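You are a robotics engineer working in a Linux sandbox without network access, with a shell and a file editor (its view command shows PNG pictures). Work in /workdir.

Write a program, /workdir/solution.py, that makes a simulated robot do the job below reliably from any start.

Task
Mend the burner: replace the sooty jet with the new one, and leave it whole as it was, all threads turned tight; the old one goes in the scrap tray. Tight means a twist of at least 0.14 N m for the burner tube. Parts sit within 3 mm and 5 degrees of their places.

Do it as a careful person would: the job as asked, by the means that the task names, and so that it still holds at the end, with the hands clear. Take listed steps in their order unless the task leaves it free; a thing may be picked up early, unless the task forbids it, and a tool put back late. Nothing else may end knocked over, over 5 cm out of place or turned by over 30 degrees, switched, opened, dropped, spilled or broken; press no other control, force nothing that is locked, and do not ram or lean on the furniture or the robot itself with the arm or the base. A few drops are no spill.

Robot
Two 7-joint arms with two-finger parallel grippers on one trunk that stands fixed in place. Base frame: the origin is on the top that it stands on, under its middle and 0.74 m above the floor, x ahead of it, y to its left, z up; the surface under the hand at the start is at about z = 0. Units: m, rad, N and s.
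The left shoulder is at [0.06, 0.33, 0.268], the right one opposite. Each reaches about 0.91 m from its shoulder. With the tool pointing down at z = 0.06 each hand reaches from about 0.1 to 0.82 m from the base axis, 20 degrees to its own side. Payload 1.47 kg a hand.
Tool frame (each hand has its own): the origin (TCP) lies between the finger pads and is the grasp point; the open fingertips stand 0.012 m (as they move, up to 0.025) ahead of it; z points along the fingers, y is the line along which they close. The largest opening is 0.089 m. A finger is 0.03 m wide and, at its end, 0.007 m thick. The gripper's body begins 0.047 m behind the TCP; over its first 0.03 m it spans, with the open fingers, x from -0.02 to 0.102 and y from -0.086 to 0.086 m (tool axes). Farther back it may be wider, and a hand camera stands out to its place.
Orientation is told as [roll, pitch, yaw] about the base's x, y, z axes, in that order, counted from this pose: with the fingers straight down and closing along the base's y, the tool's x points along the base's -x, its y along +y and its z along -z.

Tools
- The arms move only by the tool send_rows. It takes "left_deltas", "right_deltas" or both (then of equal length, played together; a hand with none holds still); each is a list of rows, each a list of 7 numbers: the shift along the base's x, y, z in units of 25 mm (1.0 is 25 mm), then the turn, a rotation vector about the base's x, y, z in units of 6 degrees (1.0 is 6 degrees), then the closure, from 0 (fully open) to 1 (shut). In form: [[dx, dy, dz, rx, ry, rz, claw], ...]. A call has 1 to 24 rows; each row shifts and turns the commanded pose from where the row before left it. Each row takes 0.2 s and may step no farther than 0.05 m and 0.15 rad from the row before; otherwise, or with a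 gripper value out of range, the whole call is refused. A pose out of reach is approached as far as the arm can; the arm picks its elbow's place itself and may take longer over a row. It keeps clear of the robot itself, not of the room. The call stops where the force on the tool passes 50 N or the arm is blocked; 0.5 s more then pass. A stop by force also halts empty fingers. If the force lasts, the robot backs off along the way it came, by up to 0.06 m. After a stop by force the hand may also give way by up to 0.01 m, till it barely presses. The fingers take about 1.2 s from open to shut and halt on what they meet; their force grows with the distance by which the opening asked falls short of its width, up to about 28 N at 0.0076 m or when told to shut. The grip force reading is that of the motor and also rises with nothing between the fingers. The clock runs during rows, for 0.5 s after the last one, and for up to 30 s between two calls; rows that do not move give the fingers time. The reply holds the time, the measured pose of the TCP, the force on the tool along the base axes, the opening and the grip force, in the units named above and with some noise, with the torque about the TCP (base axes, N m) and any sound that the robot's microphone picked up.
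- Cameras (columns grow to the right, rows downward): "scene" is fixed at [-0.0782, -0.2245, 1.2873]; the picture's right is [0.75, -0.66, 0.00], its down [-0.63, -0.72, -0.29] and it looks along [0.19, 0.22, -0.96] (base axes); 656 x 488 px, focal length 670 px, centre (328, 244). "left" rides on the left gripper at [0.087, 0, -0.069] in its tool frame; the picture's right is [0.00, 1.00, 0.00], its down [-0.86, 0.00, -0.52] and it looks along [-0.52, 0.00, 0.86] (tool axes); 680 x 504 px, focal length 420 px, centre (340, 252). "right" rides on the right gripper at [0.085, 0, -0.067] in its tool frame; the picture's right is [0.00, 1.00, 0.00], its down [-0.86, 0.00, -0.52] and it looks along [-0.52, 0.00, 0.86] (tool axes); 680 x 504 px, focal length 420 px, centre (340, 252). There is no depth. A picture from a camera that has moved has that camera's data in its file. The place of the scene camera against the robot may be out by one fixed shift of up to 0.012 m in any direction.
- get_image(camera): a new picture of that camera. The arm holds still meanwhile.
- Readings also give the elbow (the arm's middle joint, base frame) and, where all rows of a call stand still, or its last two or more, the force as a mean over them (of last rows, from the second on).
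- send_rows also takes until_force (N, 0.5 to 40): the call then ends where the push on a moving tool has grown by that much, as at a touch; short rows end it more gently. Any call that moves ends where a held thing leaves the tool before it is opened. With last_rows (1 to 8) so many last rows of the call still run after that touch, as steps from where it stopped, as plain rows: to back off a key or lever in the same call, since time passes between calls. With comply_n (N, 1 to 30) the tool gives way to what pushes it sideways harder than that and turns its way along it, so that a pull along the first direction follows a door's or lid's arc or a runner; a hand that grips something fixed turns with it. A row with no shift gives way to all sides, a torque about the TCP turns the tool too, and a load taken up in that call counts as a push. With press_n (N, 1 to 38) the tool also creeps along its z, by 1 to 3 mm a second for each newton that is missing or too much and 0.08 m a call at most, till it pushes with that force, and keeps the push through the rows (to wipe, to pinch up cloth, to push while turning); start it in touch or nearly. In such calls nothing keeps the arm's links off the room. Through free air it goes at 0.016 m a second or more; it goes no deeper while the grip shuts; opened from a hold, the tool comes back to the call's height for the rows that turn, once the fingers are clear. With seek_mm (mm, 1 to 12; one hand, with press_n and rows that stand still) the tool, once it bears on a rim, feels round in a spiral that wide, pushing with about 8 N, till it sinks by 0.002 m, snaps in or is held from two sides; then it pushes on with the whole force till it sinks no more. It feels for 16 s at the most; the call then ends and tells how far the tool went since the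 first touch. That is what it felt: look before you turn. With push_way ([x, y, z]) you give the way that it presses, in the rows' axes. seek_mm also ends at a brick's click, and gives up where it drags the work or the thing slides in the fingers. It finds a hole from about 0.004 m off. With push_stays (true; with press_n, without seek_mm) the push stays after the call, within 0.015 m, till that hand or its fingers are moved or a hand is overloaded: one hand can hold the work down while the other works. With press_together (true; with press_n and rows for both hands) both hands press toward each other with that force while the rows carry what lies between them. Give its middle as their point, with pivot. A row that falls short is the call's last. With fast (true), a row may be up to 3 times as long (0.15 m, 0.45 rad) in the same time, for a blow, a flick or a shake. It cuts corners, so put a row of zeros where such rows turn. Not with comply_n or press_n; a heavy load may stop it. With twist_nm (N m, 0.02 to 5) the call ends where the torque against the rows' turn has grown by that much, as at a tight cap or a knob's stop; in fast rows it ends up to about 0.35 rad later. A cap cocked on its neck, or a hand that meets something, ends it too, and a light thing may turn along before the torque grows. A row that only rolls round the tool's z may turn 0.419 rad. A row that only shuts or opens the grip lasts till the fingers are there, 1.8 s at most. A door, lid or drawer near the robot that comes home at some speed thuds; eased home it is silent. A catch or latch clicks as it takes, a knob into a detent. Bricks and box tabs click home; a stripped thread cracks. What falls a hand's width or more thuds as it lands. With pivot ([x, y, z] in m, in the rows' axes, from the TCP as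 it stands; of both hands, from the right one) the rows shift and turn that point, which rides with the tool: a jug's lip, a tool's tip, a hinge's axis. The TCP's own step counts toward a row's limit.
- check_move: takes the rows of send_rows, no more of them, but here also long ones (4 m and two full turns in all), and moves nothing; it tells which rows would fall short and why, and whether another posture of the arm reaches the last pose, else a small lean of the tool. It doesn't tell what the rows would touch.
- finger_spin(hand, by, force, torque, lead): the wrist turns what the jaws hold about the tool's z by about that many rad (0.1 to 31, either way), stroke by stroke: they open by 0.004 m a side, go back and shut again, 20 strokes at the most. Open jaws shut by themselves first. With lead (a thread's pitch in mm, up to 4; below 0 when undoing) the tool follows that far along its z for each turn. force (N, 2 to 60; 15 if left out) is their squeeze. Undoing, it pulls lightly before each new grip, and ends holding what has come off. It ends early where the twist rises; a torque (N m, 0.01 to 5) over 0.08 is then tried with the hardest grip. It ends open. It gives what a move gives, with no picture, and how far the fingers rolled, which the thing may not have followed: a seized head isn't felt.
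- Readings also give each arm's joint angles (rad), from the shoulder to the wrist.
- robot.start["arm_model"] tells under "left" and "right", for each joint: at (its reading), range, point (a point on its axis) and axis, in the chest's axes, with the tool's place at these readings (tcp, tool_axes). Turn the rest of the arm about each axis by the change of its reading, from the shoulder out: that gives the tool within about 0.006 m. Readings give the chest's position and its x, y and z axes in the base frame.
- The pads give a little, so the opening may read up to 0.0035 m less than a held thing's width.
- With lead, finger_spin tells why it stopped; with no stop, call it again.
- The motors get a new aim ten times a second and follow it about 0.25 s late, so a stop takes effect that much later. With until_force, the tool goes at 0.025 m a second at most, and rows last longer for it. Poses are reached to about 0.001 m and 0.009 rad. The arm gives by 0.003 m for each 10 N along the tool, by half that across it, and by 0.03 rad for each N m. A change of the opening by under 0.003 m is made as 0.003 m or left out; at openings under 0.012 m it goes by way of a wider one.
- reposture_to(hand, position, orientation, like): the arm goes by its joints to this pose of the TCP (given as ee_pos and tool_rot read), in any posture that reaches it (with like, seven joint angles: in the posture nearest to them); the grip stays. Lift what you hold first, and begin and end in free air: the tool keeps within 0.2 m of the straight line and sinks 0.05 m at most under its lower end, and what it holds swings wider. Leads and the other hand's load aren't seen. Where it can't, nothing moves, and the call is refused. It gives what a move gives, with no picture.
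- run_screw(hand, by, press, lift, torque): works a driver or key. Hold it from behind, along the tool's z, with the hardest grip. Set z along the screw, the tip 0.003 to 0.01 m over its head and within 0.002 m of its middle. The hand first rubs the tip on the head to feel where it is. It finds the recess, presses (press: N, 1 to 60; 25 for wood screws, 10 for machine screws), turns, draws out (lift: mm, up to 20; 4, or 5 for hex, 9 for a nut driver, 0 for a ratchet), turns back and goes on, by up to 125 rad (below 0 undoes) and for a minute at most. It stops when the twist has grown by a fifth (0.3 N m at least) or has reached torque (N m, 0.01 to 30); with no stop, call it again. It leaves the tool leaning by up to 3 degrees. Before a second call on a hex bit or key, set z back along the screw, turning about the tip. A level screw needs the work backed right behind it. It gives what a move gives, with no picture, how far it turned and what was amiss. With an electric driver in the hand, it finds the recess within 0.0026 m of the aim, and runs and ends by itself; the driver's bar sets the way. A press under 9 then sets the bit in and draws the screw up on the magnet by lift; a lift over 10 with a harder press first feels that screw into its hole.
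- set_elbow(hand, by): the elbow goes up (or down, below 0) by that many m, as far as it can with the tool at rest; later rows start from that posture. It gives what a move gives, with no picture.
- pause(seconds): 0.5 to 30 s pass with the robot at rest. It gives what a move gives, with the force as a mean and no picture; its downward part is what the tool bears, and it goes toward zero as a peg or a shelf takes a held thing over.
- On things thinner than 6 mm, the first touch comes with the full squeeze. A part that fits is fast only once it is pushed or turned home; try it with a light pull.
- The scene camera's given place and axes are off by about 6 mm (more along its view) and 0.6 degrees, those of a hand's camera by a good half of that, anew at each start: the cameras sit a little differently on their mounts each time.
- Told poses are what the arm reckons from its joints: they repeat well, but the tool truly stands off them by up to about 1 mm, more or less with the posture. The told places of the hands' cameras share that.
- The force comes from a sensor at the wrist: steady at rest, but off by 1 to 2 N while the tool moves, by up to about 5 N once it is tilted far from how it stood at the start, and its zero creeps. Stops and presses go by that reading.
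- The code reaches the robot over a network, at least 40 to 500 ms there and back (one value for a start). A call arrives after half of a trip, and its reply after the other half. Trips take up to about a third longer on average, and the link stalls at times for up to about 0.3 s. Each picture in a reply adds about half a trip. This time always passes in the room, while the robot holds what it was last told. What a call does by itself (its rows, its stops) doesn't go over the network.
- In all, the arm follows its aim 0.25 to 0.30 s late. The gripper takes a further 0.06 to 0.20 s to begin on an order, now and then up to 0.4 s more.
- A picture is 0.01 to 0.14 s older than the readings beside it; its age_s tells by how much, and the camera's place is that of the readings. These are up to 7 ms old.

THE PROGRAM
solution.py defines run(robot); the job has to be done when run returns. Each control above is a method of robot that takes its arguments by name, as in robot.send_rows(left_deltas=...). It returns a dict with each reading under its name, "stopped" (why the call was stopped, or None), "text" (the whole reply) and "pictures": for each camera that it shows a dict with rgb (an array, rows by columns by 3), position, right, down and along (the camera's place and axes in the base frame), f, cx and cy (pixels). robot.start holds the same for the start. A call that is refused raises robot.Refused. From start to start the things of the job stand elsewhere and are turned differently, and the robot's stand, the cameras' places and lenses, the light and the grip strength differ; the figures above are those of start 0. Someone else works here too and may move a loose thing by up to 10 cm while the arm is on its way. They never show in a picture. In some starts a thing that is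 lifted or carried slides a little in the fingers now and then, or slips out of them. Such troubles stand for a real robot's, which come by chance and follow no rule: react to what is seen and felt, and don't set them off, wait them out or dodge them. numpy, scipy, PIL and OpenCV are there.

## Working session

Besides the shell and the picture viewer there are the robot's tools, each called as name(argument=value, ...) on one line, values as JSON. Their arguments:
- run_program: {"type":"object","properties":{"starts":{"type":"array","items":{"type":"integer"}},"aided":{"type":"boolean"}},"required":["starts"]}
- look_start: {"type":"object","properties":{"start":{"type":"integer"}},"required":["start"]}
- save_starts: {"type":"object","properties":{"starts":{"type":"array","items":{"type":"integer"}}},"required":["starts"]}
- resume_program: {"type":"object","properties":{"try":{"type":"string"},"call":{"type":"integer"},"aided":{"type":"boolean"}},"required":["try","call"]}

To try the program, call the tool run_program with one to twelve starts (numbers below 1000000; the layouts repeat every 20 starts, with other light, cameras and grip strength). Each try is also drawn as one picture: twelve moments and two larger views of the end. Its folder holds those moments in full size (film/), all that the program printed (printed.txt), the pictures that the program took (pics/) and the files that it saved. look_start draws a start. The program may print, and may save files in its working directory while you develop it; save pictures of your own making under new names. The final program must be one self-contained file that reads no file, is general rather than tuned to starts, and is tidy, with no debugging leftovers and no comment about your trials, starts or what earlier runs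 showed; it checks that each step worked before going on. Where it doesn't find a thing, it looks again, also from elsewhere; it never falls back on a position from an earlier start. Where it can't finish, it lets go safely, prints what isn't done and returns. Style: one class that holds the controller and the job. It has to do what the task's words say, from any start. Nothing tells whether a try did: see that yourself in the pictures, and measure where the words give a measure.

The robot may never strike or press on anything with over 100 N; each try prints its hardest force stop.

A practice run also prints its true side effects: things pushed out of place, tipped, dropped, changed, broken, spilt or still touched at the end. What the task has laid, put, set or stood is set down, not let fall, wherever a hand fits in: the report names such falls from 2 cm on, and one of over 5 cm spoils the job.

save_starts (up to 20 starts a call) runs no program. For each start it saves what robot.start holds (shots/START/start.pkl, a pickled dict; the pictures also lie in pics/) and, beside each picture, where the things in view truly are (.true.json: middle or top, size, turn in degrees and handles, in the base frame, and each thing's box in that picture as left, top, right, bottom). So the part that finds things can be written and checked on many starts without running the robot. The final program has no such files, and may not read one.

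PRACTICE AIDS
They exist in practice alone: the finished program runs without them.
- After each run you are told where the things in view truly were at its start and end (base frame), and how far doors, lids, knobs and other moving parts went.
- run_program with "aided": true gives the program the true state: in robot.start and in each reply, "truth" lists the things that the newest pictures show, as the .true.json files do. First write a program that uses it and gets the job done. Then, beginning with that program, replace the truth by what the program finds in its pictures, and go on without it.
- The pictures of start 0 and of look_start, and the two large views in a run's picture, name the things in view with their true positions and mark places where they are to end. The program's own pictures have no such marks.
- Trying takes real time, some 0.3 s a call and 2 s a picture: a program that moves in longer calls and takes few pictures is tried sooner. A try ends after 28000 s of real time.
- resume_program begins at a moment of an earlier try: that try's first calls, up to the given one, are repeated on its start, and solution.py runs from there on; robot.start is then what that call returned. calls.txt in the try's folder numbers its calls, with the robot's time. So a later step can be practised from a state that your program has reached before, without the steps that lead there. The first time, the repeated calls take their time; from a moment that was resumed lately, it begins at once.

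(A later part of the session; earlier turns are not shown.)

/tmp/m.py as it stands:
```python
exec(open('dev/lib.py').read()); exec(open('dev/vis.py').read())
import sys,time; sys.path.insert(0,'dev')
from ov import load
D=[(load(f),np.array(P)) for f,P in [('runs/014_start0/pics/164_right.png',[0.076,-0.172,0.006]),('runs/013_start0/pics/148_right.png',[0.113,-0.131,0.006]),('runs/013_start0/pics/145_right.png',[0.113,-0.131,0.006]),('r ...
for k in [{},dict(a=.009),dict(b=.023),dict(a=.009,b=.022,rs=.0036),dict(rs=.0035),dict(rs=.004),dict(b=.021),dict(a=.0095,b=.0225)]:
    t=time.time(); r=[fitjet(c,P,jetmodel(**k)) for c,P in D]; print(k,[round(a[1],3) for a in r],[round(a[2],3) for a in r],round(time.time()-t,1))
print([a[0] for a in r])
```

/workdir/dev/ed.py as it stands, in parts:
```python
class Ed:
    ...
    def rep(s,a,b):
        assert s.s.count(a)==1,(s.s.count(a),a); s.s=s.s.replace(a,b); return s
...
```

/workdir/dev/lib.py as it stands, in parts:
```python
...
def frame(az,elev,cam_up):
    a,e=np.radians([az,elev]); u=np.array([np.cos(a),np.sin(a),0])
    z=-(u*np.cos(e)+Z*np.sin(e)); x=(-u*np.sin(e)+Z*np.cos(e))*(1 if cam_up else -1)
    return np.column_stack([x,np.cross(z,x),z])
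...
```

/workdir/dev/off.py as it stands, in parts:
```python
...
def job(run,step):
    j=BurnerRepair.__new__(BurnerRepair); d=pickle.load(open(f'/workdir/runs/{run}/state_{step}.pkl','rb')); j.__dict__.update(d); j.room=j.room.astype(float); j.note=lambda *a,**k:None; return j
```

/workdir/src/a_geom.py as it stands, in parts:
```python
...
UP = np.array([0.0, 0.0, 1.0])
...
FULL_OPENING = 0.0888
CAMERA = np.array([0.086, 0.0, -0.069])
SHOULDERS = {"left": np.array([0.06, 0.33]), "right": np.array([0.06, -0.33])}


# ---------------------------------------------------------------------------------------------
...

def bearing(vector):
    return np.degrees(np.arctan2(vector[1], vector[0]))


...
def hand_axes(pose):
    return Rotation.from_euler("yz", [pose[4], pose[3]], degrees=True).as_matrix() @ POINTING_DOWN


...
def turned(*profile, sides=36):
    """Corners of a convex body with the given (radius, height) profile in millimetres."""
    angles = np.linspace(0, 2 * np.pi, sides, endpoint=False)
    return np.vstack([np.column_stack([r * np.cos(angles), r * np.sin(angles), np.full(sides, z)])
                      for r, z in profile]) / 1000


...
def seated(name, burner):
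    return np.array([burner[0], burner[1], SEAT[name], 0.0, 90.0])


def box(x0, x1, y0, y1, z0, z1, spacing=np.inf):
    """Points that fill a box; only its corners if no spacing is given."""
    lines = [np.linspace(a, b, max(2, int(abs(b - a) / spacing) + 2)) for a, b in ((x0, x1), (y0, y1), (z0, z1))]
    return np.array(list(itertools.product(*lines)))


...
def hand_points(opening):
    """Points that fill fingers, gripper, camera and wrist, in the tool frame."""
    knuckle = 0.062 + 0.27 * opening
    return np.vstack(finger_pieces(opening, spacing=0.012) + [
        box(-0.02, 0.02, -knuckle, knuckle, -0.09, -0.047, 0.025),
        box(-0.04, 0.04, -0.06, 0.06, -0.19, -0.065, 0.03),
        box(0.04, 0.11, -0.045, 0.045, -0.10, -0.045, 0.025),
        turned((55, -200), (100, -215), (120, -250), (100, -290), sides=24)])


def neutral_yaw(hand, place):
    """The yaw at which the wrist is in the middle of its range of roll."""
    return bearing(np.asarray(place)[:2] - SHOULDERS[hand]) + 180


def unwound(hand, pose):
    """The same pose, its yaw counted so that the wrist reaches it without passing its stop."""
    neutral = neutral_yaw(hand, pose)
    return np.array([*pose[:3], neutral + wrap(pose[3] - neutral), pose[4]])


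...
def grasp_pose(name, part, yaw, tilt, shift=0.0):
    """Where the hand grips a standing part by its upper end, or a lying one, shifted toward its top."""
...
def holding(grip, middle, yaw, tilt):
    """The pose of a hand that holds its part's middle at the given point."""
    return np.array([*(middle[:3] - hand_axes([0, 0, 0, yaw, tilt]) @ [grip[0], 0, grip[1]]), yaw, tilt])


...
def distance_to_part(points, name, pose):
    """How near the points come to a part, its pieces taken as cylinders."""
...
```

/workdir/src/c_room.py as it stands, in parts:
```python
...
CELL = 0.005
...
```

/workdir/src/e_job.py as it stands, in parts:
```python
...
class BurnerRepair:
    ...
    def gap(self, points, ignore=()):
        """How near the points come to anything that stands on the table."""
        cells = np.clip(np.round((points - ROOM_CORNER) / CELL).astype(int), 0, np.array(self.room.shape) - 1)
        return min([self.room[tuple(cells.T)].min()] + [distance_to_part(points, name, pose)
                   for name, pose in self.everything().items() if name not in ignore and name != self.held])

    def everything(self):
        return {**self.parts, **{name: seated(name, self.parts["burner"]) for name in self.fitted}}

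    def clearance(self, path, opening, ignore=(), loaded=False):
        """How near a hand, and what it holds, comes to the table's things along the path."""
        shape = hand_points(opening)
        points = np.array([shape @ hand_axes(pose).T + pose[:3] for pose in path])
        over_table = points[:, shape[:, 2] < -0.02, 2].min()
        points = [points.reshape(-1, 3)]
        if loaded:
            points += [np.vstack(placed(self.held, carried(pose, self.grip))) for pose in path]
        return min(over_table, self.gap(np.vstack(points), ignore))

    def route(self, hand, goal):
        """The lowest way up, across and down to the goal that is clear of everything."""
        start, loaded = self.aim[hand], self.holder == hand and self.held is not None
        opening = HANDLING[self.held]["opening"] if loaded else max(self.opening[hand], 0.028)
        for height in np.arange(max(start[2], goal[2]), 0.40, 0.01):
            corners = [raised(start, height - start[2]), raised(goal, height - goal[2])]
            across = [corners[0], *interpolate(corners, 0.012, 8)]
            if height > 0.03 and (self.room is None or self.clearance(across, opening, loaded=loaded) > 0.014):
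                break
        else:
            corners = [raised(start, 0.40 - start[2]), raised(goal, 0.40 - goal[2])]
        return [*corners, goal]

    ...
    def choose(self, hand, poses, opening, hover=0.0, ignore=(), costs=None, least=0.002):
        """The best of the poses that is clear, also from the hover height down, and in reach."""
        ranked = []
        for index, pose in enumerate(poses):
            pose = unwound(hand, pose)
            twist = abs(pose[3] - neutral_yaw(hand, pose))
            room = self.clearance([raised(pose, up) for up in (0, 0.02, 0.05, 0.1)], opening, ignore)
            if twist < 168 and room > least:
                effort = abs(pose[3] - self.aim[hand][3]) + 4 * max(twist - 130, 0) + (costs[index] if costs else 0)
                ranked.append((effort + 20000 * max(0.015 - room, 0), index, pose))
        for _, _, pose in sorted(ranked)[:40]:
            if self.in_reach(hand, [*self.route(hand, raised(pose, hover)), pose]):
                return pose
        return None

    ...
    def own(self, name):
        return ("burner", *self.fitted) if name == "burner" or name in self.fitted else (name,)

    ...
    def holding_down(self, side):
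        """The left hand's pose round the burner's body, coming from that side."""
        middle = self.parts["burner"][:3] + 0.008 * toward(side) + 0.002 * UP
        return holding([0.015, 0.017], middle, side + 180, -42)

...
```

```bash
cd /workdir; sed -n 470,920p src/e_job.py
```

```text
                return
            self.lay_anew(name)
        raise Setback(f"the {name} cannot be taken", name)

    def ways_to_lift(self, name):
        """The ways to grip a loose part if it need not be stood up, the best first."""
        part = self.parts[name]
        if lies(part):
            return [(part[3] + turn, tilt, shift) for shift in (0, 0.01, -0.01) for tilt in (0, -15, 15, 30)
                    for turn in (0, 180)]
        return [(yaw, tilt) for tilt in (0, 15, -15) for yaw in YAWS]

    def lay_anew(self, name):
        """Lay a part where, and pointing as, the slanted right hand can take it."""
        pitch = self.parts[name][4]
        ways = self.ways_to_lift(name) if pitch > -45 else [(yaw, -30) for yaw in YAWS]
        if not self.pick(name, ways, least=-0.006):
            self.park("right")
            if not self.pick(name, ways, "left", least=-0.006):
                raise Setback(f"neither hand gets at the {name}", name)
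        hand = self.holder
        tilt = self.aim[hand][4] if pitch > -45 else 55
        placements = []
        for spot in self.free_spots(HALF_LENGTH[name] + 0.025):
            for yaw in YAWS:
                part = carried(self.resting(spot, yaw, tilt), self.grip)
                part = min(rest_poses(name, part), key=lambda pose: -part_axes(pose)[:, 2] @ part_axes(part)[:, 2])
                grasp = unwound("right", grasp_pose(name, part, part[3], 45 if pitch < 45 else 0))
                if (self.clearance([grasp], HANDLING[name]["opening"]) > 0.012
                        and abs(grasp[3] - neutral_yaw("right", grasp)) < 110):
                    placements.append((spot, yaw, tilt))
        self.set_down(placements)
        if hand == "left":
            self.park("left")
            self.confirm(name, self.look_at(name, self.parts[name], 1), span=0.014)

    def stand_aside(self):
        """Stand the held part on a free spot near the burner, turning it as little as may be."""
        yaws = self.aim["right"][3] + np.array([0, 25, -25, 50, -50, 90, -90, 135, -135, 180])
        spots = self.free_spots(RADIUS[self.held])
        self.set_down([(spot, yaw, self.grip[2] - 90) for spot in spots for yaw in yaws])

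    def clear_away(self, name):
        """See to it that a part that has come off the burner is out of the way."""
        if not self.held and distance_to_part(self.kept_free, name, self.parts[name]) < 0.003:
            self.take_to_stand(name)
        if self.held:
            self.stand_aside()

    def let_go(self):
        """Lower the held part until it rests on something, and open the hand."""
        hand, name = self.holder, self.held
        lowest = np.vstack(placed(name, carried(self.aim[hand], self.grip)))[:, 2].min()
        self.feel(hand, raised(self.aim[hand], -lowest - 0.002))
        if name not in self.fitted:
            self.parts[name] = carried(self.aim[hand], self.grip)
        self.release(hand, HANDLING[name]["opening"])
        self.move(hand, raised(self.aim[hand], HANDLING[name]["depth"] + 0.022))

    def withdraw_left(self):
        """Open the left hand, back it off along its fingers and park it."""
        if self.held and self.holder == "left":
            self.let_go()
        if self.aim["left"][4] < -35:
            self.set_opening("left", FULL_OPENING)
            self.sync("left")
            back = max(0.15 - self.aim["left"][2], 0) / -self.aim_axes["left"][2, 2]
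            self.move("left", self.aim["left"] - [*(back * self.aim_axes["left"][:, 2]), 0, 0])
        if apart(self.aim["left"], PARKED["left"]) > 0.02:
            self.park("left")

    def take_from_above(self, name):
        """Grip a standing shield or tube with an upright hand, standing it up first if it has fallen."""
        while not self.held or abs(self.grip[2] - 90) > 15:
            if self.held:
                self.stand_aside()
            self.take_to_stand(name)

    def line_up(self, yaws, hover):
        """Hold the part upright over its seat in the burner; returns the hand's pose at the seat."""
        name = self.held

        def seat(yaw):
            return holding(self.grip, seated(name, self.parts["burner"]), yaw, self.grip[2] - 90)

        goal = self.choose("right", [seat(yaw) for yaw in yaws], HANDLING[name]["opening"], hover,
                           self.own("burner"), least=-0.005)
        if goal is None:
            raise Setback(f"the {name} cannot be brought over the burner")
        self.travel("right", raised(goal, hover))
        view, before = self.look(), self.parts["burner"]
        self.check_grip(view)
        view["load"] = placed(name, carried(self.aim["right"], self.grip))
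        self.confirm("burner", [view])
        if abs(goal[4]) > 20 and apart(before, self.parts["burner"]) < 0.003:
            self.parts["burner"] = before
        self.move("right", raised(seat(goal[3]), hover))
        return seat(goal[3])

    def regroup(self):
        """Bring the right hand to an easy pose beside the burner, from which other ways are open."""
        place = self.parts["burner"][:3] + [-0.03, -0.1, 0.24]
        self.travel("right", np.array([*place, neutral_yaw("right", place), 0]))

    def park(self, hand):
        self.travel(hand, np.array(PARKED[hand], float))

    # -- The steps of the job -------------------------------------------------------------------

    def survey(self):
        """Find the burner, true up the camera, map the table, and find the tray and the new jet."""
        self.room = self.heights = None
        self.opening["right"] = FULL_OPENING
        for hand in SHOULDERS:
            self.move(hand, raised(self.aim[hand], max(0.34 - self.aim[hand][2], 0)))
        self.park("left")
        views = self.look_over_table()
        self.grey, mount = table_colour(views), mount_from_fingertips(views)
        for view in views:
            correct_view(view, mount)
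        found = [calibrate(views, place, mount) for place in self.coloured_places("burner", views, 0.04)]
        burner, mount, quality = max(found, key=lambda entry: entry[2], default=(None, None, 0))
        self.note("survey", "burner", burner, quality, views)
        if quality < LEAST_QUALITY["burner"]:
            raise Setback("the burner was not found")
        self.parts = {"burner": burner}
        self.map_table(views, mount)
        close = self.look_at("burner", raised(burner, 0.05))
        views += close
        self.parts["burner"], mount, quality = calibrate(views, burner, mount)
        self.note("calibrated", "burner", self.parts["burner"], quality, views)
        if quality < LEAST_QUALITY["burner"]:
            raise Setback("the burner has moved")
        self.map_table(views, mount)
        self.vanes = vane_bearing(close, seated("shield", self.parts["burner"]))
        for name in ("tray", "new jet"):
            poses = self.likely_poses(name, views)
            if not poses:
                raise Setback(f"the {name} was not found")
            self.parts[name] = poses[0]
        self.map_table(views, mount)

    def look_at_new_jet(self):
        if not self.recognise("new jet", self.parts["new jet"]):
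            self.find("new jet")
        self.keep_room_free()

    def map_table(self, views, mount):
        """Work out how far each point over the table is from anything but the parts of the job."""
        self.mount = mount
        for view in views:
            correct_view(view, mount)
        self.heights = carve_heights(views, self.grey)
        self.heights[footprints(self.parts)] = 0
        self.heights[robot_stand()] = np.maximum(self.heights[robot_stand()], 0.03)
        solid = self.heights[..., None] > CELL * np.arange(LEVELS + 12)
        solid[:, np.flatnonzero((self.heights == 0).any(0))[-1]:] = False
        self.room = np.where(solid, CELL / 2 - ndimage.distance_transform_edt(solid, CELL),
                             ndimage.distance_transform_edt(~solid, CELL) - CELL / 2)

    def keep_room_free(self):
        """Note where the hands will have to be low later on, so that nothing is left there."""
        burner, jet, tray = (self.parts[name] for name in ("burner", "new jet", "tray"))
        inserting = [holding([-0.009, 0.022], seated("new jet", burner), yaw, -45) for yaw in (95, 115, 135)]
        hands = [(max(inserting, key=lambda pose: self.clearance([pose], 0.028, self.own("burner"))), 0.028),
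                 (grasp_pose("new jet", jet, jet[3], 45), 0.028), (np.array([*tray[:2], 0.04, 90, 0]), 0.028),
                 (self.holding_down(95), FULL_OPENING)]
        points = np.vstack([hand_points(opening) @ hand_axes(pose).T + pose[:3] for pose, opening in hands])
        self.kept_free = np.vstack([points[points[:, 2] < 0.115], *placed("burner", burner)])

    def holding_down(self, side):
        """The left hand's pose round the burner's body, coming from that side."""
        middle = self.parts["burner"][:3] + 0.008 * toward(side) + 0.002 * UP
        return holding([0.015, 0.017], middle, side + 180, -42)

    def take_off_shield(self):
        if "shield" in self.fitted:
            if not self.pick("shield", [(yaw, 0) for yaw in YAWS]):
                raise Setback("the hand does not get at the shield")
            self.fitted.remove("shield")
        self.clear_away("shield")

    def roll_range(self):
        """The least and greatest yaw between which the hand can turn over the tube."""
        grasp = grasp_pose("tube", seated("tube", self.parts["burner"]), 0, 0)
        yaws = neutral_yaw("right", grasp) + np.arange(-132, 133, 12)
        clear = [self.clearance([grasp + [0, 0, 0, yaw, 0]], HANDLING["tube"]["opening"], self.own("burner")) > 0.004
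                 for yaw in yaws]
        labels, count = ndimage.label(clear)
        if not count:
            raise Setback("the hand does not get at the tube")
        return yaws[labels == np.bincount(labels)[1:].argmax() + 1][[0, -1]]

    def regrip_tube(self, yaw):
        """Take a new grip on the tube in the burner, at the start of a stroke."""
        self.release("right", HANDLING["tube"]["opening"])
        self.roll(yaw - self.aim["right"][3])
        self.confirm("burner", [self.look()], span=0.004)
        self.move("right", grasp_pose("tube", seated("tube", self.parts["burner"]), yaw, 0))
        self.set_opening("right", 0.0)
        self.held = "tube"

    def take_off_tube(self):
        if "tube" in self.fitted:
            low, high = self.roll_range()
            if not self.held and not self.pick("tube", [(low, 0)]):
                raise Setback("the hand does not get at the tube")
            for _ in range(int(2400 / (high - low + 1)) + 1):
                self.press(10)
                before = self.aim["right"]
                self.roll(high - before[3], press_n=10, comply_n=2)
                rise, turns = self.aim["right"][2] - before[2], (self.aim["right"][3] - before[3]) / 360
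                self.press(1)
                if (rise < 0.6 * THREAD_PITCH * turns
                        and self.feel("right", raised(self.aim["right"], 0.010), force=4.5, step=0.002) == 0):
                    break
                self.regrip_tube(low)
            else:
                raise Setback("the tube does not come off")
            self.grip = grip_of(self.aim["right"], raised(seated("tube", self.parts["burner"]), 0.014))
            self.fitted.remove("tube")
        self.clear_away("tube")

    def pull_old_jet(self):
        """Draw the jet out of its socket while the left hand holds the burner down."""
        name = "old jet"
        sides = sorted(range(70, 125, 10), key=lambda side: abs(side - 95) / 2000 - min(
            self.clearance([self.holding_down(side)], FULL_OPENING, self.own(name)), 0.012))
        jet, opening = seated(name, self.parts["burner"]), HANDLING[name]["opening"]
        for side in sides:
            grasps = [grasp_pose(name, jet, side + turn, -12) for turn in (0, 15)]
            grasp = self.choose("right", grasps, opening, 0.08, self.own(name), least=-0.005)
            if grasp is not None:
                break
        else:
            raise Setback("the hand does not get at the old jet")
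        self.opening["right"] = opening
        self.travel("right", raised(grasp, 0.08))

        def behind(distance):
            pose = unwound("left", self.holding_down(side))
            return pose - [*hand_axes(pose)[:, 2] * distance, 0, 0]

        self.opening["left"] = FULL_OPENING
        self.travel("left", behind(0.16))
        self.move("left", behind(0.07))
        self.confirm("burner", [self.look()])
        self.move("left", behind(0.045))
        if self.feel("left", behind(0), force=4, step=0.005) > 0.004:
            raise Setback("the left hand met something on its way to the burner", "burner")
        self.set_opening("left", 0.0)
        if not 0.070 < self.state["left_opening"] < 0.083:
            raise Setback("the left hand missed the burner", "burner")
        self.move("right", raised(grasp, 0.04))
        self.confirm("burner", [self.look()], span=0.005)
        jet = seated(name, self.parts["burner"])
        self.close_on(name, jet, grasp_pose(name, jet, *grasp[3:]))
        self.move("right", raised(self.aim["right"], 0.03), step=0.004)
        self.fitted.remove(name)
        self.withdraw_left()

    def scrap_old_jet(self):
        name = "old jet"
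        if name in self.fitted:
            if self.held:
                self.release("right", HANDLING[name]["opening"])
            self.pull_old_jet()
        elif not self.held:
            if self.in_tray(self.parts[name]):
                return
            if not self.pick(name, self.ways_to_lift(name)):
                self.lay_anew(name)
                raise Setback("the old jet had to be laid anew")

        def in_tray(yaw):
            return raised(self.resting(self.parts["tray"], yaw, 0), TRAY_FLOOR)

        goal = self.choose("right", [in_tray(yaw) for yaw in YAWS], HANDLING[name]["opening"], 0.04, ("tray",))
        if goal is None:
            raise Setback("the hand does not get at the tray")
        self.travel("right", raised(goal, 0.04))
        self.confirm("tray", [self.look()], span=0.012)
        goal = unwound("right", in_tray(goal[3]))
        self.move("right", raised(goal, 0.02))
        self.feel("right", raised(goal, -0.005), force=2.5, step=0.003)
        self.release("right", HANDLING[name]["opening"])
        self.move("right", raised(self.aim["right"], 0.06))
        self.parts[name], quality = match([self.look()], name, rest_poses(name, self.parts["tray"], TRAY_FLOOR), 0.03)
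        self.note("in tray", name, self.parts[name], quality)
        if quality < LEAST_QUALITY[name] or not self.in_tray(self.parts[name]):
            raise Setback("the old jet is not seen in the tray", name)

    def start_new_jet(self):
        """Stand the new jet in the mouth of the socket."""
        name = "new jet"
        if not self.held:
            self.take_to_stand(name)
        seat = self.line_up(range(0, 360, 15), hover=0.026)
        self.feel("right", seat, step=0.002)
        self.press(7)
        if self.aim["right"][2] - seat[2] > 0.0075:
            self.press(8, seek_mm=4)
        self.press(1)
        if self.aim["right"][2] - seat[2] > 0.0085:
            raise Setback("the new jet did not find its socket")
        self.release("right", HANDLING[name]["opening"])
        self.move("right", raised(self.aim["right"], 0.04))
        del self.parts[name]
        self.fitted.append(name)

    def fit_new_jet(self):
        name = "new jet"
        if name not in self.fitted:
            self.start_new_jet()
        hover, opening = 0.045, HANDLING[name]["opening"]
        jet = seated(name, self.parts["burner"])
        grasp = self.choose("right", [grasp_pose(name, jet, yaw, 0) for yaw in YAWS], opening, hover, self.own(name))
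        if grasp is None:
            raise Setback("the hand does not get at the new jet")
        self.travel("right", raised(grasp, hover))
        height = self.seen_height(name)
        if height > 0.009:
            raise Setback("the new jet does not stand in its socket", name)
        jet = raised(seated(name, self.parts["burner"]), height)
        self.close_on(name, jet, grasp_pose(name, jet, grasp[3], 0))
        for force in (18, 24, 30):
            self.press(force, 1.6)
            if "snap" in self.state["text"]:
                break
        self.press(1)
        self.release("right", opening)
        self.move("right", raised(grasp, hover))
        if self.seen_height(name) > 0.0025:
            raise Setback("the new jet is not home")

    def seen_height(self, name):
        """How far above its seat a picture from where the hand is shows a part."""
        view = self.look()
        self.confirm("burner", [view])
        return self.height_in_seat(name, [view])

    def screw_on_tube(self):
        low, high = self.roll_range()
        if "tube" not in self.fitted:
            self.take_from_above("tube")
            seat = self.line_up([high, high - 60, high - 120], hover=0.050)
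            self.move("right", raised(seat, 0.03))
            self.feel("right", seat, step=0.003)
            self.press(10)
            if self.aim["right"][2] - seat[2] > 0.008:
                self.press(10, seek_mm=4)
            del self.parts["tube"]
            self.fitted.append("tube")
        elif not self.held and not self.pick("tube", [(high, 0)]):
            raise Setback("the hand does not get at the tube")
        for _ in range(int(2400 / (high - low + 1)) + 2):
            self.press(10)
            free = self.roll(low - self.aim["right"][3], rate=15, press_n=10, comply_n=2, twist_nm=0.08)
            if not free and self.tighten(low - 25):
                break
            self.press(1, 0.6)
            self.regrip_tube(high)
        else:
            raise Setback("the tube does not get tight")
        self.press(1)
        self.release("right", HANDLING["tube"]["opening"])
        self.move("right", raised(self.aim["right"], 0.05))
        if self.seen_height("tube") > 0.0025:
            raise Setback("the tube is not home")

    def tighten(self, limit):
        """Turn on in small steps while reading the twist; tells whether the tube is tight."""
        torques = []
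        while len(torques) < 12 and self.aim["right"][3] > limit:
            self.roll(-4, press_n=10, comply_n=2)
            torques.append(self.state["right_ft_torque"][2])
            if len(torques) > 1 and min(torques[-2:]) >= TIGHT_TORQUE:
                break
        self.note("torques", torques)
        return len(torques) > 1 and min(torques[-2:]) >= (TIGHT_TORQUE if len(torques) < 12 else 0.18)

    def put_shield_back(self):
        name = "shield"
        if name in self.fitted:
            return
        self.take_from_above(name)
        yaw = self.aim["right"][3] + wrap(self.vanes - self.parts[name][3], 120)
        seat = self.line_up([yaw, yaw + 120, yaw - 120], hover=0.105)
        self.move("right", raised(seat, 0.098))
        self.feel("right", raised(seat, -0.004), step=0.005)
        self.press(4)
        if self.aim["right"][2] - seat[2] > 0.003:
            self.press(8, seek_mm=5)
        self.press(1)
        self.release("right", HANDLING[name]["opening"])
        self.move("right", raised(self.aim["right"], 0.07))
        del self.parts[name]
        self.fitted.append(name)
        if self.seen_height(name) > 0.0025:
            raise Setback("the shield is not home", name)

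    # -- The job --------------------------------------------------------------------------------

    def attempt(self, step):
        """Do a step; after a setback, find again what is missing and take the step up where it stands."""
        missing = []
        for tries_done in range(TRIES):
            try:
                if tries_done:
                    self.withdraw_left()
                if tries_done and not missing and self.held not in self.fitted and self.parts:
                    self.regroup()
                while missing:
                    self.find(missing[-1])
                    missing.pop()
                step()
                return True
            except (Setback, self.robot.Refused) as setback:
                print(f"Setback: {setback}.")
                missing += [name for name in getattr(setback, "parts", ()) if name not in missing]
        return False

    def leave(self):
        """Put down what is still held, and take both hands away."""
        moves = [self.withdraw_left,
                 lambda: self.held and self.held not in self.fitted and self.stand_aside(),
                 lambda: self.held and self.let_go(),
                 lambda: self.move("right", raised(self.aim["right"], 0.33 - self.aim["right"][2]))]
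        for move in moves:
            with contextlib.suppress(Setback, self.robot.Refused):
                move()

    def run(self):
        steps = [("look over the table", self.survey),
                 ("see how the new jet lies", self.look_at_new_jet),
                 ("take the wind shield off", self.take_off_shield),
                 ("unscrew the burner tube", self.take_off_tube),
                 ("put the sooty jet in the scrap tray", self.scrap_old_jet),
                 ("fit the new jet", self.fit_new_jet),
                 ("screw the burner tube on tight", self.screw_on_tube),
                 ("put the wind shield back", self.put_shield_back)]
        while steps and self.attempt(steps[0][1]):
            steps.pop(0)
        self.leave()
        print("Not done: " + "; ".join(what for what, _ in steps) + "." if steps else "The burner is mended.")


def run(robot):
    BurnerRepair(robot).run()
```

```bash
cd /workdir; cat dev/hook.py; cat dev/b.sh; cat dev/off.py; cat dev/t1.py; cat dev/kin.py; cat dev/n.sh dev/l.sh; cat dev/ed.py; ls dev; ls
```

```text
# ---- development hook
import pickle, time, traceback
np.set_printoptions(suppress=True, precision=1, linewidth=200)
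TN = {"shield": "wind shield", "tube": "burner tube", "old jet": "sooty jet", "new jet": "new jet", "burner": "bench burner", "tray": "scrap tray"}
class Tap:
    def __init__(s, r): s.r = r; s.start = r.start; s.Refused = r.Refused; s.truth = {}; s.log = []; s.pics = []; s.t = 0; s.n = 0; s.job = None
    def __getattr__(s, n):
        def f(**k):
            o = getattr(s.r, n)(**k); s.t = o.get('time_s', s.t); s.n += 1
            for t in o.get('truth', []):
                if 'centre' in t: s.truth[t['name']] = t
            if n == 'get_image':
                c = dict(o['pictures']['right']); c['rgb'] = cv2.imencode('.png', c['rgb'])[1]; j = s.job
                s.pics.append(dict(cam=c, truth=o.get('truth', []), pos=j.measured('right')[0][:3], rot=j.measured('right')[1], opening=j.state['right_opening'], mount=j.mount.copy(), held=j.held, grip=j.grip, fitted=list(j.fitted), parts=dict(j.parts), t=s.t))
                s.say(f'pic {len(s.pics)-1}')
            elif n == 'check_move':
                if 'every row' not in o['text']: s.say('check: ' + o['text'][:150])
            else:
                h = 'left' if 'left_deltas' in k else 'right'; x = [l for l in o['text'].split('\n') if not l.startswith(('left_', 'right_', 'time_s', 'chest', 'right joints', 'left joints'))]
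                s.say(f"{h[0]} n{len(k.get(h+'_deltas',[]))} {({a:b for a,b in k.items() if 'deltas' not in a and a!='push_way'}) or ''} p={np.array(o[h+'_ee_pos'])*1000} r={np.degrees(o[h+'_tool_rot'])} F={o[h+'_wrist_force']} Tz={o[h+'_ft_torque'][2]} op={o[h+'_opening']*1000:.1f} q7={np.degrees(o[h+'_joint angles'][6]):.0f} " + ' | '.join(x)[:160])
            return o
        return f
    def say(s, x): s.log.append(f'{s.t:6.1f} {x}')
class Dev(BurnerRepair):
    def err(s, name, pose):
        t = s.robot.truth.get(TN[name])
        if t is None or pose is None: return ''
        return f"err {(pose[:3]-t['centre'])*1000} y{t['yaw']:.0f} t{t['tilt']}"
    def note(s, what, name=None, pose=None, q=0, views=None, before=None):
        K = [1e3,1e3,1e3,1,1]
        if what == 'torques': s.robot.say(f'# torques {name}'); return
        if what == 'ends': s.robot.say(f'# ends {name} ' + ' '.join(f'{p*K} {e:.2f};' for p, e in zip(pose, q))); return
        if what == 'peaks': s.robot.say(f'# peaks {name} ' + ' '.join(f'{np.round(p[:2]*1000)} {e:.2f};' for p, e in pose)); return
        if what == 'likely': s.robot.say(f'# likely {name} ' + ' '.join(f'{np.round(p*K)} {e:.2f};' for p, e in pose)); return
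        s.robot.say(f"# {what} {name} {None if pose is None else pose*K} q={q:.2f} {s.err(name,pose)}" + ('' if before is None else f' BEFORE {s.err(name,before)}'))
    def attempt(s, step):
        global RESUME
        if RESUME:
            if step.__name__ != RESUME[1]: return True
            d = pickle.load(open(f'/workdir/runs/{RESUME[0]}/state_{RESUME[1]}.pkl', 'rb')); s.robot.n = d.pop('n'); s.__dict__.update(d); RESUME = None
            if d['room'] is not None: s.room = d['room'].astype(float)
        s.robot.say(f'## {step.__name__} call {s.robot.n}')
        d = {k: v for k, v in s.__dict__.items() if k != 'robot'}; d['state'] = {k: v for k, v in s.state.items() if k != 'pictures'}
        if s.room is not None: d['room'] = s.room.astype(np.float16)
        pickle.dump({**d, 'n': s.robot.n}, open(f'state_{step.__name__}.pkl', 'wb'))
        if step.__name__ == STOP: raise KeyboardInterrupt
        def wrapped():
            try: return step()
            except Setback as e: s.robot.say(f'#! {e}'); raise
        return super().attempt(wrapped)
    def find(s, name, *a):
        try: return super().find(name, *a)
        except Setback as e: s.robot.say(f'#! {e}'); raise
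STOP = RESUME = None
def run(robot):
    tap = Tap(robot); job = tap.job = Dev(tap)
    try: job.run()
    except KeyboardInterrupt: pass
    except Exception: print(traceback.format_exc()[-900:])
    print('t', tap.t)
    open('log.txt', 'w').write('\n'.join(tap.log) + '\n')
    pickle.dump(dict(pics=tap.pics, heights=job.heights, grey=job.grey, parts=job.parts, kept=job.kept_free), open('data.pkl', 'wb'))
#!/bin/bash
# build solution.py with the development hook; extra lines from $1
cd /workdir; cat src/[a-e]_*.py dev/hook.py > solution.py; echo "$1" >> solution.py; python -c "import ast;ast.parse(open('solution.py').read())"
import sys,pickle; sys.path.insert(0,'/workdir')
import solution; from solution import *
def job(run,step):
    j=BurnerRepair.__new__(BurnerRepair); d=pickle.load(open(f'/workdir/runs/{run}/state_{step}.pkl','rb')); j.__dict__.update(d); j.room=j.room.astype(float); j.note=lambda *a,**k:None; return j
from kin import *
import re,glob
import sys; sys.path.insert(0,'/workdir'); from solution import POINTING_DOWN, SHOULDERS, wrap
for h in ('left','right'):
    q=np.array(AM[h]['at'],float); q[6]=0; p,R,P=fk(h,q,True); print(h,'joint points in tool frame at q7=0\n',((P-p)@R)[3:]*1000, np.linalg.norm(P[3]-P[1]),np.linalg.norm(P[5]-P[3]),P[1], np.degrees(AM[h]['range']).round(0).tolist())
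    q[6]=.5; p,R,P=fk(h,q,True); print(((P-p)@R)[5]*1000)
def pred(h,p,R):
    S=np.r_[SHOULDERS[h],0.268]; A=p-0.247*R[:,2]; Wc=A
    for _ in range(3):
        d=np.linalg.norm(Wc-S); e=(Wc-S)/d; a=np.clip((0.298**2-0.351**2+d*d)/(2*d),-.298,.298); up=np.array([0,0,1.])-e*e[2]; up/=np.linalg.norm(up)
        E=S+a*e+np.sqrt(0.298**2-a*a)*up; u=(E-Wc); par=u@R[:,2]; u=u-par*R[:,2]; n=np.linalg.norm(u); Wc=A+0.076*u/n
    return np.degrees(np.arctan2(u@R[:,1],u@R[:,0])),n/0.351
out=[]
for f in glob.glob('/workdir/runs/03[1-5]*/log.txt'):
    for l in open(f):
        m=re.search(r' ([lr]) n\d+.*p=\[(.*?)\] r=\[(.*?)\].*q7=(-?\d+)',l)
        if m:
            h={'l':'left','r':'right'}[m[1]]; p=np.array(m[2].split(),float)/1000; r=np.array(m[3].split(),float); R=Rot.from_euler('xyz',r,degrees=True).as_matrix()@POINTING_DOWN
            a,n=pred(h,p,R); out.append((h=='left',r[1],a,float(m[4]),n))
o=np.array(out)
for left in (0,1):
  for sg in (1,-1):
    for lo,hi in ((0,5),(5,35),(35,90)):
        s=(o[:,0]==left)&(np.abs(o[:,1])>=lo)&(np.abs(o[:,1])<hi)
        if s.sum():
            z=np.exp(1j*np.radians(o[s,2]-sg*o[s,3])); m=np.angle(z.mean(),deg=True); d=wrap(np.angle(z,deg=True)-m)
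            if abs(z.mean())>.7: print(left,sg,lo,s.sum(),m.round(),np.percentile(d,[0,5,50,95,100]).round(),o[s,4].min().round(2))
import numpy as np,pickle
from scipy.spatial.transform import Rotation as Rot
from scipy.optimize import least_squares
np.set_printoptions(suppress=True,precision=3,linewidth=200)
D=pickle.load(open('/workdir/shots/0/start.pkl','rb'))
AM=D['arm_model']; CH=np.array([0,0,0.268])
def fk(h,q,pts=False):
    m=AM[h]; R=np.eye(3); t=np.zeros(3); P=[]
    for i in range(7):
        p=np.array(m['point'][i]); a=np.array(m['axis'][i]); a=a/np.linalg.norm(a)
        P.append(R@p+t+CH)
        Ri=Rot.from_rotvec(a*(q[i]-m['at'][i])).as_matrix()
        t=t+R@(p-Ri@p); R=R@Ri
    out=(R@np.array(m['tcp'])+t+CH, R@np.array(m['tool_axes']).T)
    return out+(np.array(P),) if pts else out
def frame(az,elev,cam_up):
    # hand comes from azimuth az, elev degrees above the horizontal
    a,e=np.radians([az,elev]); u=np.array([np.cos(a),np.sin(a),0]); Z=np.array([0,0,1.])
    z=-(u*np.cos(e)+Z*np.sin(e)); x=(-u*np.sin(e)+Z*np.cos(e))*(1 if cam_up else -1)
    return np.column_stack([x,np.cross(z,x),z])
def ik(h,p,R,q0):
    lo,hi=np.array(AM[h]['range']).T
    def f(q):
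        a,b=fk(h,q); return np.r_[(a-p)*10,Rot.from_matrix(b@R.T).as_rotvec(),0.01*(q[2]),0.003*(q-q0)]
    r=least_squares(f,np.clip(q0,lo+1e-3,hi-1e-3),bounds=(lo,hi)); return r.x,np.linalg.norm(r.fun[:6])
if __name__=='__main__':
    for B in ([0.235,0.045],[0.235,0.145],[0.335,0.045],[0.335,0.145]):
        print('B',B)
        for h,az,el,up,z,q0 in [('left',90,42,0,.082,[.3,-.3,0,2.2,.5,1.5,2.2]),('left',105,42,0,.082,[.3,-.3,0,2.2,.5,1.5,2.2]),('left',170,42,0,.082,[1.2,-.3,0,2.2,-.5,1.5,-2.2]),
            ('right',-125,0,1,.1,[1,0,0,2.6,0,2.2,0]),('right',-125,25,1,.1,[1,0,0,2.6,0,2.2,0]),('right',-90,0,1,.1,[1,0,0,2.6,0,2.2,0]),('left',95,0,1,.1,[0,0,0,2.6,0,2.2,0]),('left',95,25,1,.1,[0,0,0,2.6,0,2.2,0])]:
            q,e=ik(h,np.r_[B,z],frame(az,el,up),np.array(q0,float)); P=fk(h,q,True)[2]
            print('  ',h,az,el,up,'q',q,'err %.3f'%e,'wrist',P[5],'elbow',P[3])
#!/bin/bash
# notes of a run: dev/n.sh 032 [start] [from] [to]
for f in /workdir/runs/$1_start$2*/log.txt; do echo "== $f" | sed 's/.*runs.//'; awk -v a=${3:-0} -v b=${4:-99999} '$1>=a && $1<=b && $2 ~ /^#/' $f | sed -E 's/ +/ /g; s/\[ /[/g; s/ 38\. 0\. 90\. ?\]/]/; s/\. /  /g; s/ +/ /g' | cut -c1-${W:-170}; done
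#!/bin/bash
# all calls of a run between two times: dev/l.sh 032 start from to
awk -v a=$3 -v b=$4 '$1>=a && $1<=b' /workdir/runs/$1_start$2/log.txt | sed -E "s/'//g; s/ +/ /g; s/\[ /[/g; s/press_n: /P/; s/, comply_n: 2//; s/until_force: /U/; s/stopped in row ([0-9]+) \([a-z]+ hand\): /STOP\1 /; s/\{fast: True\}/f/" | cut -c1-${W:-170}
class Ed:
    def __init__(s,f): s.f='/workdir/'+f; s.s=open(s.f).read()
    def rep(s,a,b):
        assert s.s.count(a)==1,(s.s.count(a),a); s.s=s.s.replace(a,b); return s
    def sub(s,a,b,new):
        assert s.s.count(a)==1,(s.s.count(a),a); i=s.s.index(a); j=s.s.index(b,i+1); s.s=s.s[:i]+new+s.s[j:]; return s
    def __enter__(s): return s
    def __exit__(s,e,*a):
        if e is None: open(s.f,'w').write(s.s)
F030.pkl
M030.pkl
X030.pkl
a.png
b.sh
d1.py
ds.py
e1.py
e10.py
e11.py
e12.py
e13.py
e14.py
e15.py
e2.py
e3.py
e4.py
e5.py
e6.py
e7.py
e8.py
e9.py
ed.py
hook.py
kin.py
l.sh
leaf.png
lib.py
m.py
mk.sh
n.sh
off.py
ov.py
rv.py
s2.py
sheet.py
sheet0.png
sheet1.png
sheet2.png
sheet3.png
sheet4.png
summ.py
t1.py
t2.py
t3.py
t4.py
t5.py
t6.py
t7.py
t8.py
t9.py
vis.py
vt.py
dev
pics
runs
shots
solution.py
src
start0
```

```bash
cd /workdir; cat dev/m.py; python dev/m.py 033_start116; ls runs | tail -30; cat dev/t9.py; cat dev/rv.py dev/vt.py dev/ds.py
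```

```text
from rv import *
import sys
ims=[]
for r in sys.argv[1:]:
    R=load(r); im=cv2.resize(np.ascontiguousarray(hmap(R['heights'])),None,fx=3,fy=3,interpolation=cv2.INTER_NEAREST)
    def px(p): return (int((200-(p[1]-ROOM_CORNER[1])/CELL-.5)*3),int((170-(p[0]-ROOM_CORNER[0])/CELL-.5)*3))
    for p in R['kept']: cv2.circle(im,px(p),0,(255,255,255),-1)
    for n,p in R['parts'].items(): cv2.polylines(im,[cv2.convexHull(np.array([px(q) for q in np.vstack(placed(n,p))]))],True,(255,0,255),1)
    ims.append(im)
sheet(ims,min(len(ims),2),1)
019_start0
020_start0
020_start16
020_start20
020_start36
020_start40
020_start56
021_start16
022_start16
023_start16
024_start16
025_start16
026_start16
027_start16
028_start16
029_start16
030_start101
030_start102
030_start104
030_start106
030_start109
030_start110
030_start113
030_start118
031_start116
032_start103
032_start116
033_start116
034_start116
035_start116
from rv import *
D=ds('030'); M=pickle.load(open('M030.pkl','rb'))
R=load('031'); D[116]=R['pics'][:10]; out={}; dd=[]
for s,L in D.items():
    n=7 if s==116 else 5
    vs=[V(d) for d in L[:n+4]]; m=mount_from_fingertips(vs[:n]); c=np.array([d['T']['bench burner']['centre'] for d in L if 'bench burner' in d['T']][0])
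    for v in vs: correct_view(v,m)
    b1,m1,q1=calibrate(vs[:n],c+[.01,.008,0],m); b,m2,q=calibrate(vs,b1,m1); out[s]=m2; dd.append(m2-M[s])
    print(s,m2.round(1),(m2-M[s]).round(1),'err',((b1[:2]-c[:2])*1000).round(1),((b[:2]-c[:2])*1000).round(1),round(q1,2),round(q,2))
print(np.mean(dd,0),np.std(dd,0),np.mean(list(out.values()),0)); pickle.dump(out,open('F030.pkl','wb'))
from vt import *
import glob,re
TN = {"shield": "wind shield", "tube": "burner tube", "old jet": "sooty jet", "new jet": "new jet", "burner": "bench burner", "tray": "scrap tray"}
def load(run):
    f=glob.glob(f'/workdir/runs/{run}*/data.pkl')[0]; R=pickle.load(open(f,'rb')); R['log']=open(f.replace('data.pkl','log.txt')).read().split('\n')
    for d in R['pics']:
        d['cam']['rgb']=cv2.imdecode(d['cam']['rgb'],1); d['T']={t['name']:t for t in d['truth'] if 'centre' in t}
    return R
def at(R,t): return min(R['pics'],key=lambda d:abs(d['t']-t))
def W(d,m=None): return blocked(make_view(d['cam'],d['mount'] if m is None else m,(d['pos'],d['rot'])),[b@d['rot'].T+d['pos'] for b in finger_pieces(d['opening'],0 if d['held'] else 0.002)])
def full(view,pieces,sc=1):
    im=np.clip(view['rgb']*140/np.median(view['rgb']),0,255).astype(np.uint8); im=cv2.resize(im,None,fx=sc,fy=sc,interpolation=cv2.INTER_CUBIC)
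    if pieces:
        S,N=outline(view,pieces)
        for q in (project(view,station_points(S,pieces))+.5)*sc-.5: cv2.circle(im,tuple(int(round(a)) for a in q),1,(0,255,0),-1)
    return im
import sys,glob; sys.path.insert(0,'/workdir/dev')
from ds import *
for f in sorted(glob.glob('/workdir/src/[a-d]_*.py')): exec(open(f).read())
np.set_printoptions(suppress=True,precision=2,linewidth=200)
def V(d,mount=np.zeros(6)): return blocked(make_view(d['cam'],mount,(d['pos'],d['rot'])),[b@d['rot'].T+d['pos'] for b in finger_pieces(d['opening'],0.002)])
def draw(view,pieces,half=None,sc=3):
    P,N=outline(view,pieces); P=station_points(P,pieces); px=project(view,P); c=px.mean(0) if len(px) else np.array([340,252]); half=half or 110
    u0,v0=c-half; M=np.array([[sc,0,-u0*sc],[0,sc,-v0*sc]],float)
    im=cv2.warpAffine(np.clip(view['rgb']*150/np.median(view['rgb']),0,255).astype(np.uint8),M,(int(2*half*sc),)*2,flags=cv2.INTER_CUBIC)
    for q in px@M[:,:2].T+M[:,2]: cv2.circle(im,tuple(int(round(a)) for a in q),1,(0,255,0),-1)
    return im
def hmap(H): return cv2.applyColorMap(np.clip(np.sqrt(H[::-1,::-1]/0.3)*255,0,255).astype(np.uint8),cv2.COLORMAP_TURBO)[...,::-1]
import pickle,glob,cv2,numpy as np
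def ds(run='030'):
    out={}
    for f in sorted(glob.glob(f'/workdir/runs/{run}_start*/**/data.pkl',recursive=True)):
        D=pickle.load(open(f,'rb'))
        for d in D:
            c=d['cam']; c['rgb']=cv2.imdecode(c['rgb'],1)
            for k in ('position','right','down','along'): c[k]=np.array(c[k],float)
            d['T']={t['name']:t for t in d['truth'] if 'centre' in t}
        out[int(f.split('_start')[1].split('/')[0])]=D
    return out
def sheet(ims,cols,sc,out='/workdir/dev/a.png'):
    ims=[cv2.resize(i[...,::-1] if i.ndim==3 else cv2.cvtColor(i,cv2.COLOR_GRAY2BGR),None,fx=sc,fy=sc,interpolation=cv2.INTER_AREA if sc<1 else cv2.INTER_CUBIC) for i in ims]
    while len(ims)%cols: ims.append(ims[0]*0)
    cv2.imwrite(out,np.vstack([np.hstack(ims[k:k+cols]) for k in range(0,len(ims),cols)]))
```

View /workdir/dev/a.png

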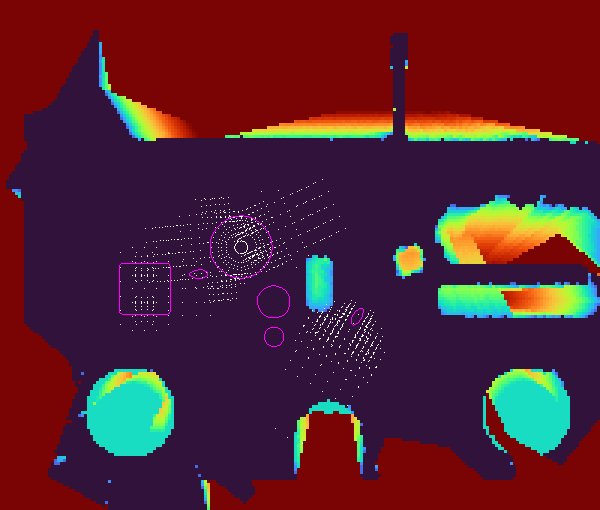

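```bash
cd /workdir; cat > dev/x.py <<'EOF'
from ed import Ed
with Ed('src/a_geom.py') as e:
    e.rep('''    """Points that fill fingers, gripper, camera and wrist, in the tool frame."""''','''    """Points that fill fingers, gripper and camera, in the tool frame."""''')
    e.rep('''        box(0.04, 0.11, -0.045, 0.045, -0.10, -0.045, 0.025),
        turned((55, -200), (100, -215), (120, -250), (100, -290), sides=24)])
''','''        box(0.04, 0.11, -0.045, 0.045, -0.10, -0.045, 0.025)])


def wrist_middles(hand, pose):
    """Middles of the balls that cover the wrist, which stands off the tool's axis toward the raised elbow."""
    shoulder, along = np.append(SHOULDERS[hand], 0.268), hand_axes(pose)[:, 2]
    wrist = flange = pose[:3] - 0.247 * along
    for _ in range(2):
        span = np.linalg.norm(wrist - shoulder)
        outward = unit(wrist - shoulder)
        share = np.clip((UPPER_ARM ** 2 - FOREARM ** 2 + span ** 2) / (2 * span), -UPPER_ARM, UPPER_ARM)
        elbow = shoulder + share * outward + np.sqrt(UPPER_ARM ** 2 - share ** 2) * unit(UP - outward[2] * outward)
        aside = 0.076 * unit(elbow - wrist - (elbow - wrist) @ along * along)
        wrist = flange + aside
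    play = 0.45 * np.cross(along, aside)
    return np.array([flange + 0.03 * along, wrist, wrist + 0.08 * unit(elbow - wrist),
                     flange + 0.9 * aside + play, flange + 0.9 * aside - play])
''')
    e.rep('''"right": np.array([0.06, -0.33])}
''','''"right": np.array([0.06, -0.33])}
UPPER_ARM, FOREARM, WRIST_RADIUS = 0.298, 0.351, 0.05
''')
    e.rep('''def bearing(vector):''','''def unit(vector):
    return vector / (np.linalg.norm(vector) + 1e-9)


def bearing(vector):''')
with Ed('src/e_job.py') as e:
    e.rep('''        return min([self.room[tuple(cells.T)].min()] + [distance_to_part(points, name, pose)
                   for name, pose in self.everything().items() if name not in ignore and name != self.held])''',
'''        fixed = self.room[tuple(cells.T)] + np.maximum(points[:, 2] - CELL * self.room.shape[2], 0)
        return min([fixed.min()] + [distance_to_part(points, name, pose) for name, pose in self.everything().items()
                                    if name not in ignore and name != self.held])''')
    e.rep('def clearance(self, path, opening, ignore=(), loaded=False):','def clearance(self, path, opening, ignore=(), loaded=False, hand="right"):')
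    e.rep('''        return min(over_table, self.gap(np.vstack(points), ignore))''','''        wrists = np.vstack([wrist_middles(hand, pose) for pose in path])
        return min(over_table, self.gap(np.vstack(points), ignore), self.gap(wrists) - WRIST_RADIUS)''')
    e.rep('self.clearance(across, opening, loaded=loaded) > 0.014','self.clearance(across, opening, (), loaded, hand) > 0.014')
    e.rep('for up in (0, 0.02, 0.05, 0.1)], opening, ignore)','for up in (0, 0.02, 0.05, 0.1)], opening, ignore, hand=hand)')
    e.rep('self.clearance([self.holding_down(side)], FULL_OPENING, self.own(name)), 0.012))','self.clearance([self.holding_down(side)], FULL_OPENING, self.own(name), hand="left"), 0.012))')
EOF
cd dev && python x.py && cd .. && dev/b.sh "" && cat > dev/t10.py <<'EOF'
from off import *
import time
np.set_printoptions(suppress=True,precision=3,linewidth=200)
j=job('035_start116','fit_new_jet'); print(j.parts, j.fitted, j.held)
p=j.parts['new jet']
for tilt in (45,55,35):
    g=unwound('right',grasp_pose('new jet',p,p[3],tilt)); t=time.time(); print(tilt,g,j.clearance([g],0.028,('new jet',)), g[3]-neutral_yaw('right',g), time.time()-t); print(wrist_middles('right',g))
for yaw in range(0,360,15):
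    g=unwound('right',holding([-0.009,0.022],seated('new jet',j.parts['burner']),yaw,-45)); print(yaw, round(j.clearance([g],0.028,j.own('burner')),3), round(g[3]-neutral_yaw('right',g)),end=' | ')
EOF
cd dev; python t10.py
```

```text
{'burner': array([ 0.336,  0.146,  0.038,  0.   , 90.   ]), 'tray': array([ 0.265,  0.313,  0.009,  0.404, 90.   ]), 'new jet': array([  0.22 ,  -0.048,   0.006, 150.085,   0.   ]), 'shield': array([ 0.244,  0.091,  0.051, 55.5  , 90.   ]), 'tube': array([ 0.186,  0.091,  0.04 ,  0.   , 90.   ]), 'old jet': array([ 0.268,  0.313,  0.018,  0.   , 90.   ])} [] None
45 [  0.212  -0.043   0.029 150.085  45.   ] -0.05749969482421875 -91.99252423123266 0.0017957687377929688
[[ 0.079  0.033  0.183]
 [ 0.078 -0.015  0.249]
 [ 0.076 -0.059  0.315]
 [ 0.051 -0.027  0.231]
 [ 0.102  0.009  0.258]]
55 [  0.208  -0.041   0.028 150.085  55.   ] -0.082501220703125 -92.83914012011667 0.0011746883392333984
[[ 0.054  0.048  0.152]
 [ 0.048  0.01   0.224]
 [ 0.05  -0.032  0.292]
 [ 0.023 -0.007  0.206]
 [ 0.069  0.036  0.232]]
35 [  0.216  -0.046   0.03  150.085  35.   ] -0.023342895507812503 -91.10722669812418 0.0010786056518554688
[[ 0.108  0.016  0.208]
 [ 0.109 -0.042  0.265]
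 [ 0.102 -0.087  0.331]
 [ 0.079 -0.048  0.249]
 [ 0.136 -0.022  0.275]]
0 -0.015 118 | 15 -0.02 133 | 30 -0.019 149 | 45 -0.021 165 | 60 -0.018 -180 | 75 0.003 -164 | 90 0.003 -149 | 105 0.007 -133 | 120 0.031 -118 | 135 0.033 -103 | 150 0.002 -88 | 165 -0.022 -73 | 180 -0.037 -58 | 195 -0.041 -43 | 210 -0.043 -29 | 225 -0.016 -14 | 240 0.039 0 | 255 0.028 15 | 270 0.026 29 | 285 0.026 44 | 300 0.026 58 | 315 0.023 73 | 330 0.011 88 | 345 0.005 103 | 
```

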